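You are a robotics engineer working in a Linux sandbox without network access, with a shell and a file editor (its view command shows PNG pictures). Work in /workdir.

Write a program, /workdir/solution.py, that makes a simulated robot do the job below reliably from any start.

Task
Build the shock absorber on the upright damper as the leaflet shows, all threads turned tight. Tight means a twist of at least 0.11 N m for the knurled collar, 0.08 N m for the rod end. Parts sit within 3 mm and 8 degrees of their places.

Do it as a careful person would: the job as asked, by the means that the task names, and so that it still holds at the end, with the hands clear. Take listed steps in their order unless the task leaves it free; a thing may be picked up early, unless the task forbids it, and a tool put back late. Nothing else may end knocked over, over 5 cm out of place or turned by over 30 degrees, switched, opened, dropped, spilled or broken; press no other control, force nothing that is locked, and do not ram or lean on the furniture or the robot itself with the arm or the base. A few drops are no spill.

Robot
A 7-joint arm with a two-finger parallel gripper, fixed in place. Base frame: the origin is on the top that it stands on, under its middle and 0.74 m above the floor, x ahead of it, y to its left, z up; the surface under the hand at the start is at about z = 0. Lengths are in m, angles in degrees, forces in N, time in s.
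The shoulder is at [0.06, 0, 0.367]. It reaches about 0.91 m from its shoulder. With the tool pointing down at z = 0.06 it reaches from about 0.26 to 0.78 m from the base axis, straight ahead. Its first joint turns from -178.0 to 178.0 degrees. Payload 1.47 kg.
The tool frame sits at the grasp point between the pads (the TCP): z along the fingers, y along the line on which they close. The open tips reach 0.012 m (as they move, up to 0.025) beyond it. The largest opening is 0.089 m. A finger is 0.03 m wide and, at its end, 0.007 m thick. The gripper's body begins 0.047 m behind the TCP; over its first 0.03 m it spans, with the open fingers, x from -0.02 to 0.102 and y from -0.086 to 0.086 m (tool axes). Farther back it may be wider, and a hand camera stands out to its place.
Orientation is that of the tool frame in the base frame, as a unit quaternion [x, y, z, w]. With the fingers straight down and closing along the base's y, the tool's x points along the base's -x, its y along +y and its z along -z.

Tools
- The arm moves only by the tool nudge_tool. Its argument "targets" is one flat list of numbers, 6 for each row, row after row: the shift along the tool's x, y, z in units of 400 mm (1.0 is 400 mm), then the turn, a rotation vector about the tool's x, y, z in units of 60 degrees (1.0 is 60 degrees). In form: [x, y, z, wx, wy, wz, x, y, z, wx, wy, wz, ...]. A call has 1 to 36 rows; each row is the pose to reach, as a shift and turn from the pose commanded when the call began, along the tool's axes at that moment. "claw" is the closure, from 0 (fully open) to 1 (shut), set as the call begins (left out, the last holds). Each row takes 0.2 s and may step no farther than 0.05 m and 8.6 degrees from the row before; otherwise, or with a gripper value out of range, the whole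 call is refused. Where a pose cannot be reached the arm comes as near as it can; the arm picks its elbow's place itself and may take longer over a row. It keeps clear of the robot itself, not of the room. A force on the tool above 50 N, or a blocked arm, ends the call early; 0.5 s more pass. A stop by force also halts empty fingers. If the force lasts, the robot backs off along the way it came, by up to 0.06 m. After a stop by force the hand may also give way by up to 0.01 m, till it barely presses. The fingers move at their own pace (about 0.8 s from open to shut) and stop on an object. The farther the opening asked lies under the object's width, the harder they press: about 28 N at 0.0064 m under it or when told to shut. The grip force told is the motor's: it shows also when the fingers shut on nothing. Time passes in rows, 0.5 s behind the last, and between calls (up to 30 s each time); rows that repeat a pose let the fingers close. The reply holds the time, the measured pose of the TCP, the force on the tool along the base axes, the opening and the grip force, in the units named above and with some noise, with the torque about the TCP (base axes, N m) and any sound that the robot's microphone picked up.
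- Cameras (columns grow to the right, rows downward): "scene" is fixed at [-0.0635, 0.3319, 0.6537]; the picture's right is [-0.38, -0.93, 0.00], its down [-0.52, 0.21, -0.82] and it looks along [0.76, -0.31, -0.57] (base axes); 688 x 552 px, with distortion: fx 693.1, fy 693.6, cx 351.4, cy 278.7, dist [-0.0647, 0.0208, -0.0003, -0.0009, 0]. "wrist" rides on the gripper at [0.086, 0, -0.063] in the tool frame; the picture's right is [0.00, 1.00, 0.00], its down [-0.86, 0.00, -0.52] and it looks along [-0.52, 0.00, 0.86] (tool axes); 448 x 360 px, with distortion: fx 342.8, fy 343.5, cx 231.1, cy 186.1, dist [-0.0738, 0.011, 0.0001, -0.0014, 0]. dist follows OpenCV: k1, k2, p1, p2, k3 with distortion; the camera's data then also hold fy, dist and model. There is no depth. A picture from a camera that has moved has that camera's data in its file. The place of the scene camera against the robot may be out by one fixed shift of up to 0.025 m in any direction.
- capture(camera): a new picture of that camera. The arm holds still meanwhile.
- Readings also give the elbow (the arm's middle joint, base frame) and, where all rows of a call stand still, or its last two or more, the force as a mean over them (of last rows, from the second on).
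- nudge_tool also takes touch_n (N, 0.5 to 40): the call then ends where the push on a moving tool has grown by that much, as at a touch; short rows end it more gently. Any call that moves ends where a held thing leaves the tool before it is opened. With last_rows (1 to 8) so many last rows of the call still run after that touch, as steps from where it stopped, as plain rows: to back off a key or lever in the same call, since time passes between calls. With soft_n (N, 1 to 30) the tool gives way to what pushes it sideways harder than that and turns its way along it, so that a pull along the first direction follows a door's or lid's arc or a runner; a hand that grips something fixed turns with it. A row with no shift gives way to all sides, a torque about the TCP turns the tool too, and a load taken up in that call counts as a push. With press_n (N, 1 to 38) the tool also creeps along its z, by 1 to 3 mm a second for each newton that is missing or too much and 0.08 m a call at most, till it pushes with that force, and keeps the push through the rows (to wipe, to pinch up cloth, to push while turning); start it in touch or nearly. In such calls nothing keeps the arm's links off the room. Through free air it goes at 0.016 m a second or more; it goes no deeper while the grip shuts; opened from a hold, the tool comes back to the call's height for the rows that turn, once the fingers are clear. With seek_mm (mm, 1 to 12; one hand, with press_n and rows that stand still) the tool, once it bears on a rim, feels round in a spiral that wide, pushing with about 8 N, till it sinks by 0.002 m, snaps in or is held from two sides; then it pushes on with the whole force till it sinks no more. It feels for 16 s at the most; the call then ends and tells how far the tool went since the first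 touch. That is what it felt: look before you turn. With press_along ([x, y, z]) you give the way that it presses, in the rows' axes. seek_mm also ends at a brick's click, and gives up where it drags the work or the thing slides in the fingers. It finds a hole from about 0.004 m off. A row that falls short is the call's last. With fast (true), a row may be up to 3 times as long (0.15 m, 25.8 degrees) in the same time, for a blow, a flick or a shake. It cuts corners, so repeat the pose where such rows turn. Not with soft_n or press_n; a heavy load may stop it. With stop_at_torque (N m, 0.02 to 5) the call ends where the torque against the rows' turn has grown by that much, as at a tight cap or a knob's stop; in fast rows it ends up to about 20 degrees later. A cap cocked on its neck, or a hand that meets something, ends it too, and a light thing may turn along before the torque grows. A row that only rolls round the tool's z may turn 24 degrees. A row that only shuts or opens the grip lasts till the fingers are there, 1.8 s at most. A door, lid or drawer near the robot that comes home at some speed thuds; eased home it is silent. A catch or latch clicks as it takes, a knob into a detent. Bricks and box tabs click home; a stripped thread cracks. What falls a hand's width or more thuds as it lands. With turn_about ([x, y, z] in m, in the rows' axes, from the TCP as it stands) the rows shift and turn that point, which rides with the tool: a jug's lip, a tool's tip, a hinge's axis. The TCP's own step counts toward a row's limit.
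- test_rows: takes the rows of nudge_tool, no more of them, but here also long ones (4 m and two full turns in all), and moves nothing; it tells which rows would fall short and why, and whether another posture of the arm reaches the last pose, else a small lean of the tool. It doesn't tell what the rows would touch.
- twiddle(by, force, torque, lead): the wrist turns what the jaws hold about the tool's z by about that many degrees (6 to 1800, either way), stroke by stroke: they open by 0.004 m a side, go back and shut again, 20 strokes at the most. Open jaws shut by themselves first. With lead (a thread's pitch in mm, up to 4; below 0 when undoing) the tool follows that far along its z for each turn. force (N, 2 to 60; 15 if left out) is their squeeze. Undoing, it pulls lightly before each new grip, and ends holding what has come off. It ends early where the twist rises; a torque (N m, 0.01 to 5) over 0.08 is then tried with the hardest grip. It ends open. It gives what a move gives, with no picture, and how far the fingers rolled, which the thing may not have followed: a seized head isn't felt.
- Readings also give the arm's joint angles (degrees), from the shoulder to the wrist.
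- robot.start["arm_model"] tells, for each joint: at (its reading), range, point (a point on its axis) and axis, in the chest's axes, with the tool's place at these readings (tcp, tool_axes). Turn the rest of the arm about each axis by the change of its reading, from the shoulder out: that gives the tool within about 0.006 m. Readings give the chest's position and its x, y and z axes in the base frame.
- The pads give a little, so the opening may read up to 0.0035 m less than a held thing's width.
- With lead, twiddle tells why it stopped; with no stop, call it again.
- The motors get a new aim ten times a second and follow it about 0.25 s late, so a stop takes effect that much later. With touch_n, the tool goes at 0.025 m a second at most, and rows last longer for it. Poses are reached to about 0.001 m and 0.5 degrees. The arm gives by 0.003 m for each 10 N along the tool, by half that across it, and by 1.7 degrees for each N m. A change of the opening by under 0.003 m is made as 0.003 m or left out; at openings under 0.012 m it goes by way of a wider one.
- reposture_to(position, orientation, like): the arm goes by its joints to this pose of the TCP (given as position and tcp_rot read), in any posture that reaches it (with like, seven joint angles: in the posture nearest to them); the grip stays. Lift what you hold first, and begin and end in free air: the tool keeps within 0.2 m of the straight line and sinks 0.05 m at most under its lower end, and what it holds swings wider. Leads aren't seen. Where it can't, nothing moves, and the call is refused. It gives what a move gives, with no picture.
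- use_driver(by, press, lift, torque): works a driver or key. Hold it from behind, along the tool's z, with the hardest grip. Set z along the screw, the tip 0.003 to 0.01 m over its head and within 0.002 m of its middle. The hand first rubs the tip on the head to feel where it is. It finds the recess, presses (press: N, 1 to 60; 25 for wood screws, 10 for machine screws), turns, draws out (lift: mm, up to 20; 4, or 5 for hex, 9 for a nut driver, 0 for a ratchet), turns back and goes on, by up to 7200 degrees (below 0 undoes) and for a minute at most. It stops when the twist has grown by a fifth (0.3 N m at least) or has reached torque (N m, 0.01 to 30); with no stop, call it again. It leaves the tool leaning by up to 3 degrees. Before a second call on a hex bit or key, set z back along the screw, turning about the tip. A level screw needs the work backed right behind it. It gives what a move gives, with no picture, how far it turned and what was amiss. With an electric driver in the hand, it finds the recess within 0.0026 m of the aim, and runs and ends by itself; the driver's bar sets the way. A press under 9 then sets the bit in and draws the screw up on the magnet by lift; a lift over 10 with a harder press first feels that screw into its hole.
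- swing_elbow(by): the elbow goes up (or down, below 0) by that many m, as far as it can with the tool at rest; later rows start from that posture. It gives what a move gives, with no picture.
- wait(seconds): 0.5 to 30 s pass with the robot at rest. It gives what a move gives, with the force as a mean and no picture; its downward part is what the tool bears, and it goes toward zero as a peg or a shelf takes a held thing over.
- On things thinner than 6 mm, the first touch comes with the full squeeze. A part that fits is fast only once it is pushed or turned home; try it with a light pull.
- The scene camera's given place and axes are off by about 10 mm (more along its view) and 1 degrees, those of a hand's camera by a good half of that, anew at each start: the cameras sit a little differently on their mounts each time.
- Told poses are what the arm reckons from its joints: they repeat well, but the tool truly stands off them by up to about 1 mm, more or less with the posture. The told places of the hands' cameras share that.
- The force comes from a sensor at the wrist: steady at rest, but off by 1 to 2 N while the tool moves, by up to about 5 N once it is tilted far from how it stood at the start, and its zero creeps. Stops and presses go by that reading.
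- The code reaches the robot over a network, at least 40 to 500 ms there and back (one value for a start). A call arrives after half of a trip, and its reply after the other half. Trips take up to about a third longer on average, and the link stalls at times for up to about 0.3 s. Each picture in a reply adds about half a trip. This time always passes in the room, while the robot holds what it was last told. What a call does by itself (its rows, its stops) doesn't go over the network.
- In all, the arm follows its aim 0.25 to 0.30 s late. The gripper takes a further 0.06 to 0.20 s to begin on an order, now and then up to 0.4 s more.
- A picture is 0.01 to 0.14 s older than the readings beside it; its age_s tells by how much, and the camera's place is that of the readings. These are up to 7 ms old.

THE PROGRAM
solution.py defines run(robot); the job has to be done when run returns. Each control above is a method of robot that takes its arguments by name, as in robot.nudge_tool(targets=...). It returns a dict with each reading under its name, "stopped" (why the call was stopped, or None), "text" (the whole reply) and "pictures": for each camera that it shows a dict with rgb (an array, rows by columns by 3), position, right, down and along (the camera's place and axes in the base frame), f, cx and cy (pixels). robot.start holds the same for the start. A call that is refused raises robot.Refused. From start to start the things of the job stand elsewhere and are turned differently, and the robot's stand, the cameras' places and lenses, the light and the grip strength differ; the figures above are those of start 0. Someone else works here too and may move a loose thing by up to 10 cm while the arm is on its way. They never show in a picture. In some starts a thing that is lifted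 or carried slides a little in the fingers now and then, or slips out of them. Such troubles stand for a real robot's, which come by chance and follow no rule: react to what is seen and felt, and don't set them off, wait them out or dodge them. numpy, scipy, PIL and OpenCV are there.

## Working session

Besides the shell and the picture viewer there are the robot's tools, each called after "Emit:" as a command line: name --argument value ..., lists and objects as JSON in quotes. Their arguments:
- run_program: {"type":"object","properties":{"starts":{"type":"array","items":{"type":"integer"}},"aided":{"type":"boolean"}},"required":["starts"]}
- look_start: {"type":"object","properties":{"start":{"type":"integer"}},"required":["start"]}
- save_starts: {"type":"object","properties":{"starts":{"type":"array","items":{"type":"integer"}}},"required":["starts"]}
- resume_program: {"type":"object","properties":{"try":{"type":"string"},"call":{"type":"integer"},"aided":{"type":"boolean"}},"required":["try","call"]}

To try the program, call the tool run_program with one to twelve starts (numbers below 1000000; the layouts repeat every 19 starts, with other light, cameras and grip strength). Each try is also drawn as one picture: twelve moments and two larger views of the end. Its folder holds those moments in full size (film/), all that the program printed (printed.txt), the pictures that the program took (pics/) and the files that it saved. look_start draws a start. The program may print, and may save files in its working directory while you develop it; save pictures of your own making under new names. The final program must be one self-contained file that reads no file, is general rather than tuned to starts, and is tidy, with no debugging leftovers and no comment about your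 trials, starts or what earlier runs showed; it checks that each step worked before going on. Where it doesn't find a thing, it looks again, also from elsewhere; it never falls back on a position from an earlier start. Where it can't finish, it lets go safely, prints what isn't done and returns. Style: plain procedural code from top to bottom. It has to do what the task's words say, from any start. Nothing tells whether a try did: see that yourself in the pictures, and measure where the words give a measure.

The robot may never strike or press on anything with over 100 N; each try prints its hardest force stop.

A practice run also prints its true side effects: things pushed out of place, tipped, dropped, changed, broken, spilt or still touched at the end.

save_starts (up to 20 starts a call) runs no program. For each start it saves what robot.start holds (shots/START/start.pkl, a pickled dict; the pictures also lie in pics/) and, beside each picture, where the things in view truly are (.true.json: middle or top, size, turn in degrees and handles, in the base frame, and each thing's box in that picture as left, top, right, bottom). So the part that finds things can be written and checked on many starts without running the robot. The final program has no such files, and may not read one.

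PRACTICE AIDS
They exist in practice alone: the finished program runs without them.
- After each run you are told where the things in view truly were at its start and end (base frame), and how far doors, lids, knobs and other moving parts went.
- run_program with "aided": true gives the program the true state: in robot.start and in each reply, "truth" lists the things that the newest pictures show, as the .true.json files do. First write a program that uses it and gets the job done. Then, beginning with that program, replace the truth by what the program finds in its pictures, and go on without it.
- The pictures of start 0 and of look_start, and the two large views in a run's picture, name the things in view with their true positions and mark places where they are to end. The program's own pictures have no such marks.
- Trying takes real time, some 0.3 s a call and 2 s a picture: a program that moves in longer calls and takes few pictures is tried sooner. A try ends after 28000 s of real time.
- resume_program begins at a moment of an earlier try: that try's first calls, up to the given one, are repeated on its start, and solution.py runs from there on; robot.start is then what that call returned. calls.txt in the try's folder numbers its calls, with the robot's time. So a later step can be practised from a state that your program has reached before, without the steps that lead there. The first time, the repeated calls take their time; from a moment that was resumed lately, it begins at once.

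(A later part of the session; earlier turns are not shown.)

View /workdir/runs/069_start2015/film.png

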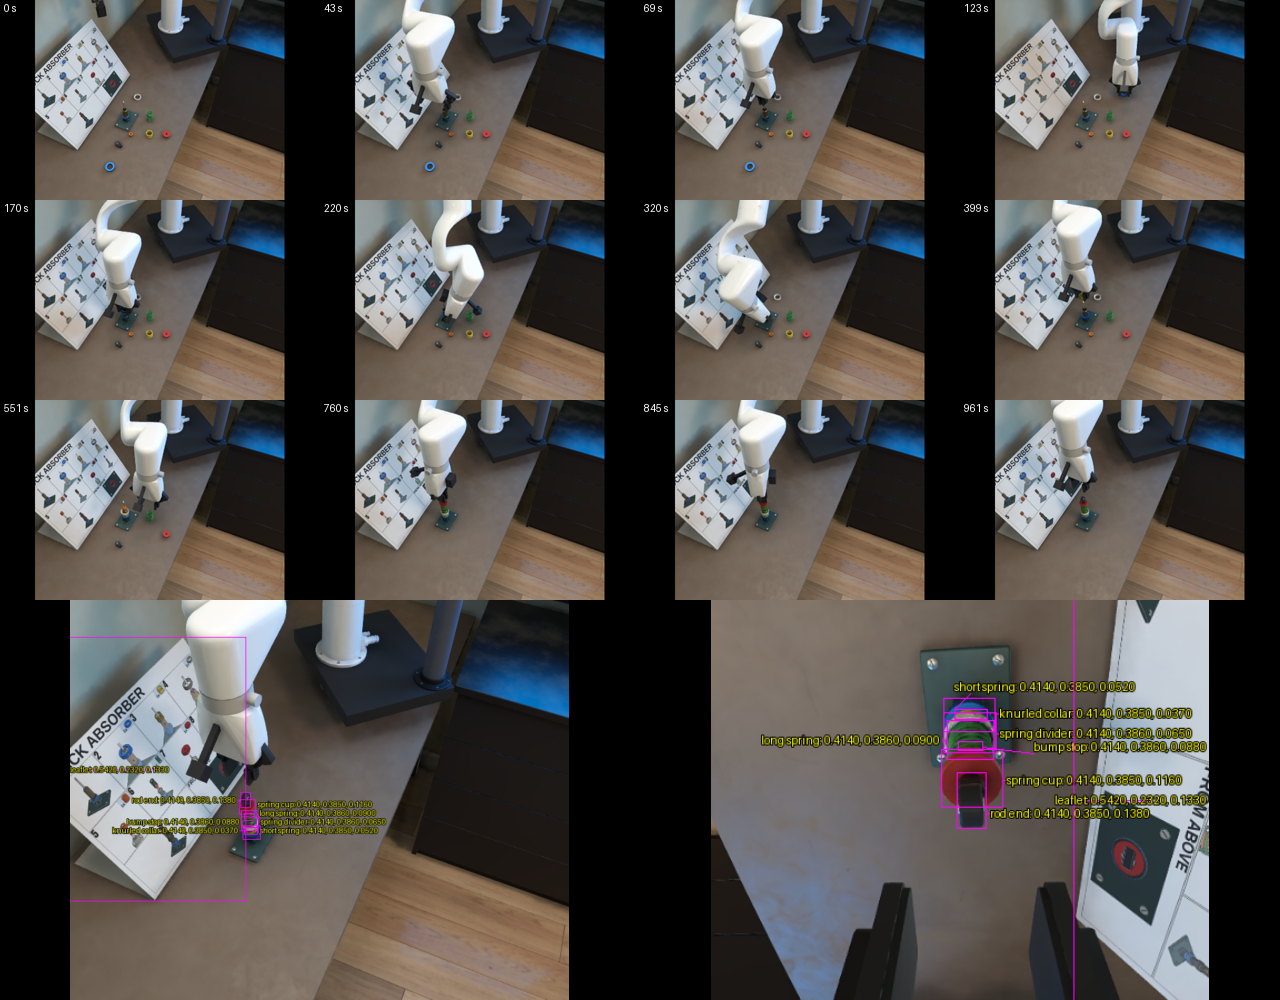

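```bash
cd /workdir && for d in runs/069_start20*; do echo "== $d"; cmp $d/solution.py solution.py; cat $d/printed.txt | head -30; wc -l < $d/calls.txt; ls $d/film | tail -3; done
```

```text
== runs/069_start2010
The knurled collar is tight at 0.48 N m.
The rod end is tight at 0.34 N m.
The shock absorber is built.
430
09_652s.png
10_730s.png
11_854s.png
== runs/069_start2011
The knurled collar is tight at 0.44 N m.
The rod end is tight at 0.27 N m.
The shock absorber is built.
367
09_589s.png
10_769s.png
11_839s.png
== runs/069_start2012
The knurled collar is tight at 0.45 N m.
The rod end is tight at 0.35 N m.
The shock absorber is built.
380
09_653s.png
10_770s.png
11_857s.png
== runs/069_start2013
The knurled collar is tight at 0.44 N m.
The rod end is tight at 0.47 N m.
The shock absorber is built.
380
09_559s.png
10_730s.png
11_780s.png
== runs/069_start2014
The knurled collar is tight at 0.28 N m.
The rod end is tight at 0.32 N m.
The shock absorber is built.
387
09_613s.png
10_724s.png
11_809s.png
== runs/069_start2015
The knurled collar is tight at 0.29 N m.
The rod end is tight at 0.34 N m.
The shock absorber is built.
427
09_760s.png
10_845s.png
11_961s.png
== runs/069_start2016
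The knurled collar is tight at 0.44 N m.
The rod end is tight at 0.40 N m.
The shock absorber is built.
389
09_574s.png
10_746s.png
11_829s.png
== runs/069_start2017
The knurled collar is tight at 0.30 N m.
The rod end is tight at 0.44 N m.
The shock absorber is built.
353
09_527s.png
10_728s.png
11_770s.png
== runs/069_start2018
The knurled collar is tight at 0.37 N m.
The rod end is tight at 0.33 N m.
The shock absorber is built.
421
09_587s.png
10_772s.png
11_826s.png
== runs/069_start2019
The knurled collar is tight at 0.34 N m.
The rod end is tight at 0.35 N m.
The shock absorber is built.
438
09_691s.png
10_773s.png
11_865s.png
```

```bash
cd /workdir && python3 -c "
from PIL import Image, ImageDraw
import glob
ds=sorted(glob.glob('runs/069_start20*'))
W,H=400,322
im=Image.new('RGB',(W*4,H*3))
for i,d in enumerate(ds):
    f=Image.open(d+'/film.png').convert('RGB')
    c=f.crop((711,600,1209,1000)).resize((W,H))
    ImageDraw.Draw(c).text((5,5),d[-4:],fill=(0,255,0))
    im.paste(c,((i%4)*W,(i//4)*H))
im.save('w/ends069.png')
"
```

```text
(no output)
```

View /workdir/w/ends069.png

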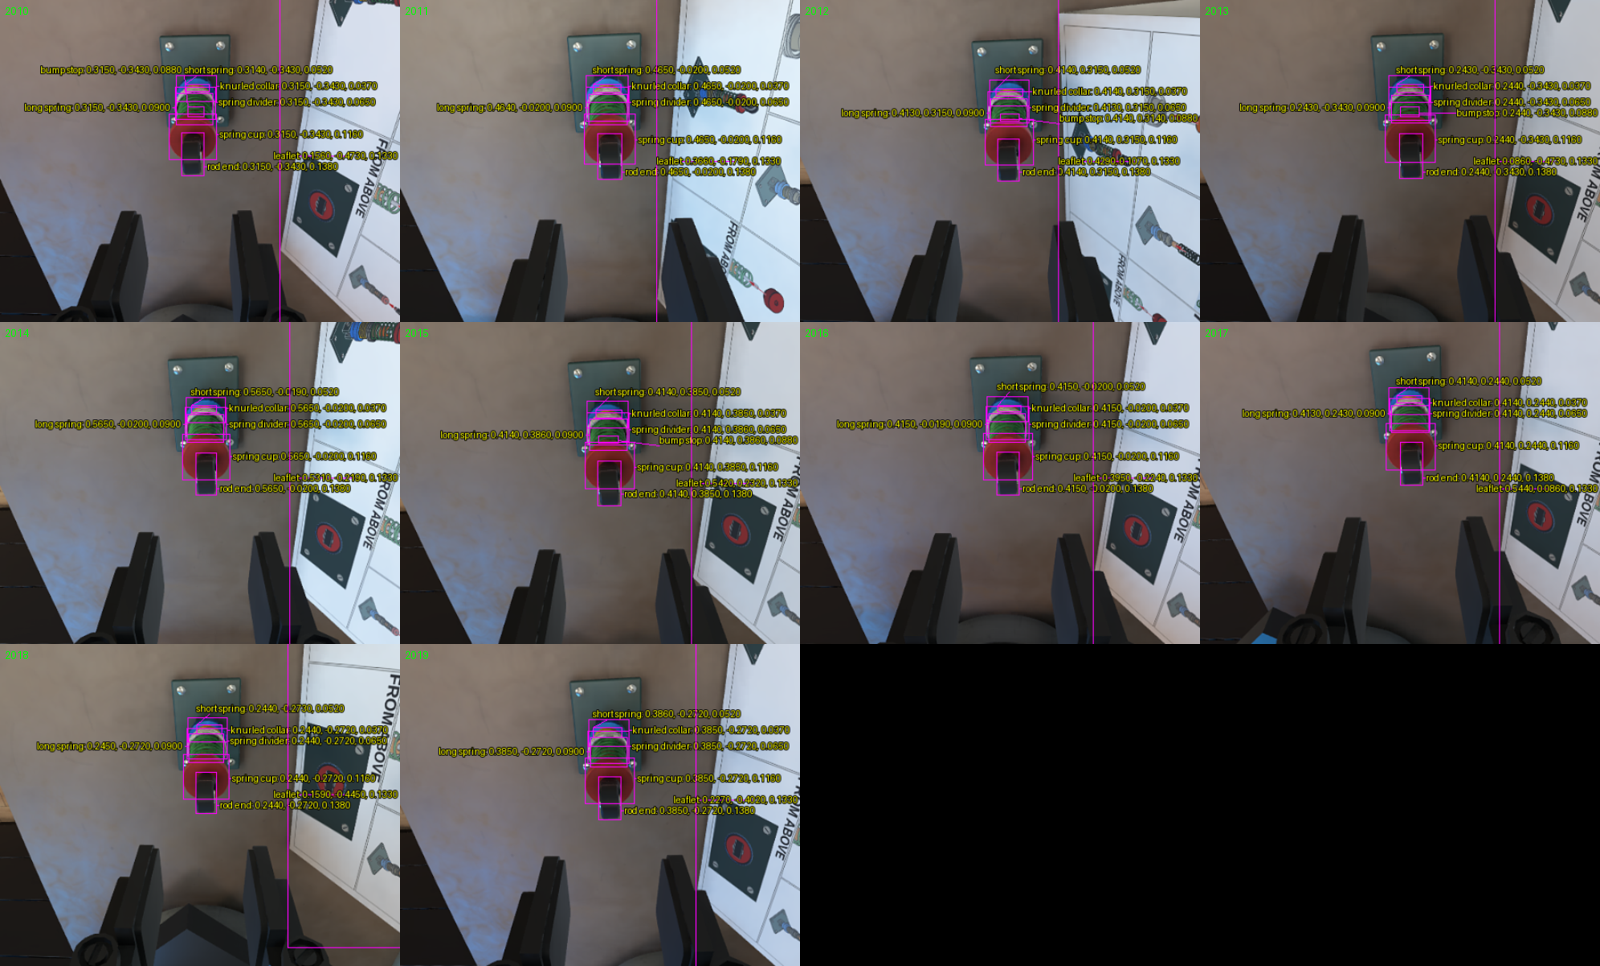

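```bash
cd /workdir && head -5 runs/069_start2019/calls.txt | cut -c1-300; echo; cat runs/069_start20*/calls.txt | grep -iE "slip|left the|thud|drop|lost|crack|stop" | cut -c1-60 | sed -E 's/[0-9.]+/N/g' | sort | uniq -c | sort -rn | head -20; echo; grep -nE "^def " solution.py | head -100
```

```text
1 0.9 s nudge_tool
2 2.1 s nudge_tool
3 6.3 s nudge_tool
4 8.0 s nudge_tool
5 8.2 s capture


48:def heading(angle):
52:def bearing(vector):
56:def wrap(angle):
60:def turn(axis, angle):
64:def turn_between(first, second):
69:def hand(yaw, lean=0.0):
84:def forward(joints):
97:def azimuth(place):
101:def radius(place):
105:def yaw_lean(axes):
110:def posture(place, axes, easy=True):
126:def finger_length(opening):
130:def hand_points(opening):
146:def box_distance(points, middle, half, yaw=0.0):
151:def post_distance(points, place, size, top):
156:def fixture_gaps(points, damper=True):
176:def clearance(points, ignore=()):
187:def room_at(place, axes, opening, ignore=()):
191:def reachable(place, axes):
201:def note(reply):
210:def follow(poses, **options):
227:def line(start, goal, step=0.04):
234:def move(place, axes=None, step=0.04, **options):
238:def rise(by):
242:def jaws(opening):
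247:def settle(place, axes, within=0.0012):
256:def arc(start, goal):
270:def route(place, axes):
287:def raise_elbow():
295:def mend_posture():
307:def travel(place, axes):
320:def view_of(picture):
329:def camera_pose(view):
335:def project(view, points):
350:def on_level(view, pixel, height):
358:def sample(view, image, points):
364:def ring(radius, count=48):
369:def tints(rgb):
375:def tints_round(view, place, radii):
382:def spot_damper(view):
398:def spot_screws(view, place, yaws):
436:def look():
442:def viewpoint(target, distance):
452:def damper_guesses():
465:def find_damper():
487:def outward():
492:def feel_rod():
510:def fit_mount(views, place, yaw, felt):
529:def calibrate(place, yaw):
544:def find_leaflet(views):
567:def length(name):
571:def outline(name, middle, axes):
579:def open_ground(view, level):
598:def contrasts(view, free):
609:def likeness(name, red, blue, light, plate):
621:def off_plate(place):
626:def ground(place):
630:def resting(name, lean, place, yaw):
636:def filled(blob):
640:def silhouette(view, name, strength, blob, free):
662:def fit_outline(view, name, lean, guess, extents, own, boss):
682:def spot_boss(view, place, light, blob):
693:def upside_down(view, place, colours, blob, pixel):
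702:def patches(view, name, strength, level):
716:def doubt(name, lean, pixel):
723:def spot_part(view, name, free, colours):
749:def spot_parts(view, names):
769:def level_edges(view):
775:def spot_slide(first, view, name, hold):
792:def scan():
804:def overviews(spots):
815:def survey():
833:def search(name):
846:def standing(name):
850:def upright(name):
854:def grip_width(name, tool):
859:def grip_pose(name, yaw, lean):
873:def above(pose, height=0.065):
877:def before(pose, distance=0.065):
883:def plan_grip(name, leans, skews=(0,)):
908:def inspect(name):
934:def measure_across(name, yaw):
950:def take(name, pose, opening):
974:def check_hold():
982:def let_go():
994:def carrying(place, tool):
1000:def set_down(place, tool):
1010:def free_spots(name):
1019:def workable(pose, opening, ignore):
1025:def tipping(name, middle, yaw):
1033:def standing_place(name, lean):
1045:def stand_up(name, way):
1072:def fetch(name):
1093:def held_height():
1098:def touch_down(spot, tool, lowest):
1103:def lower(name, place, tool):
1145:def catch_thread():
1157:def put_on(name):
1178:def press_home(name):
1195:def twist():
```

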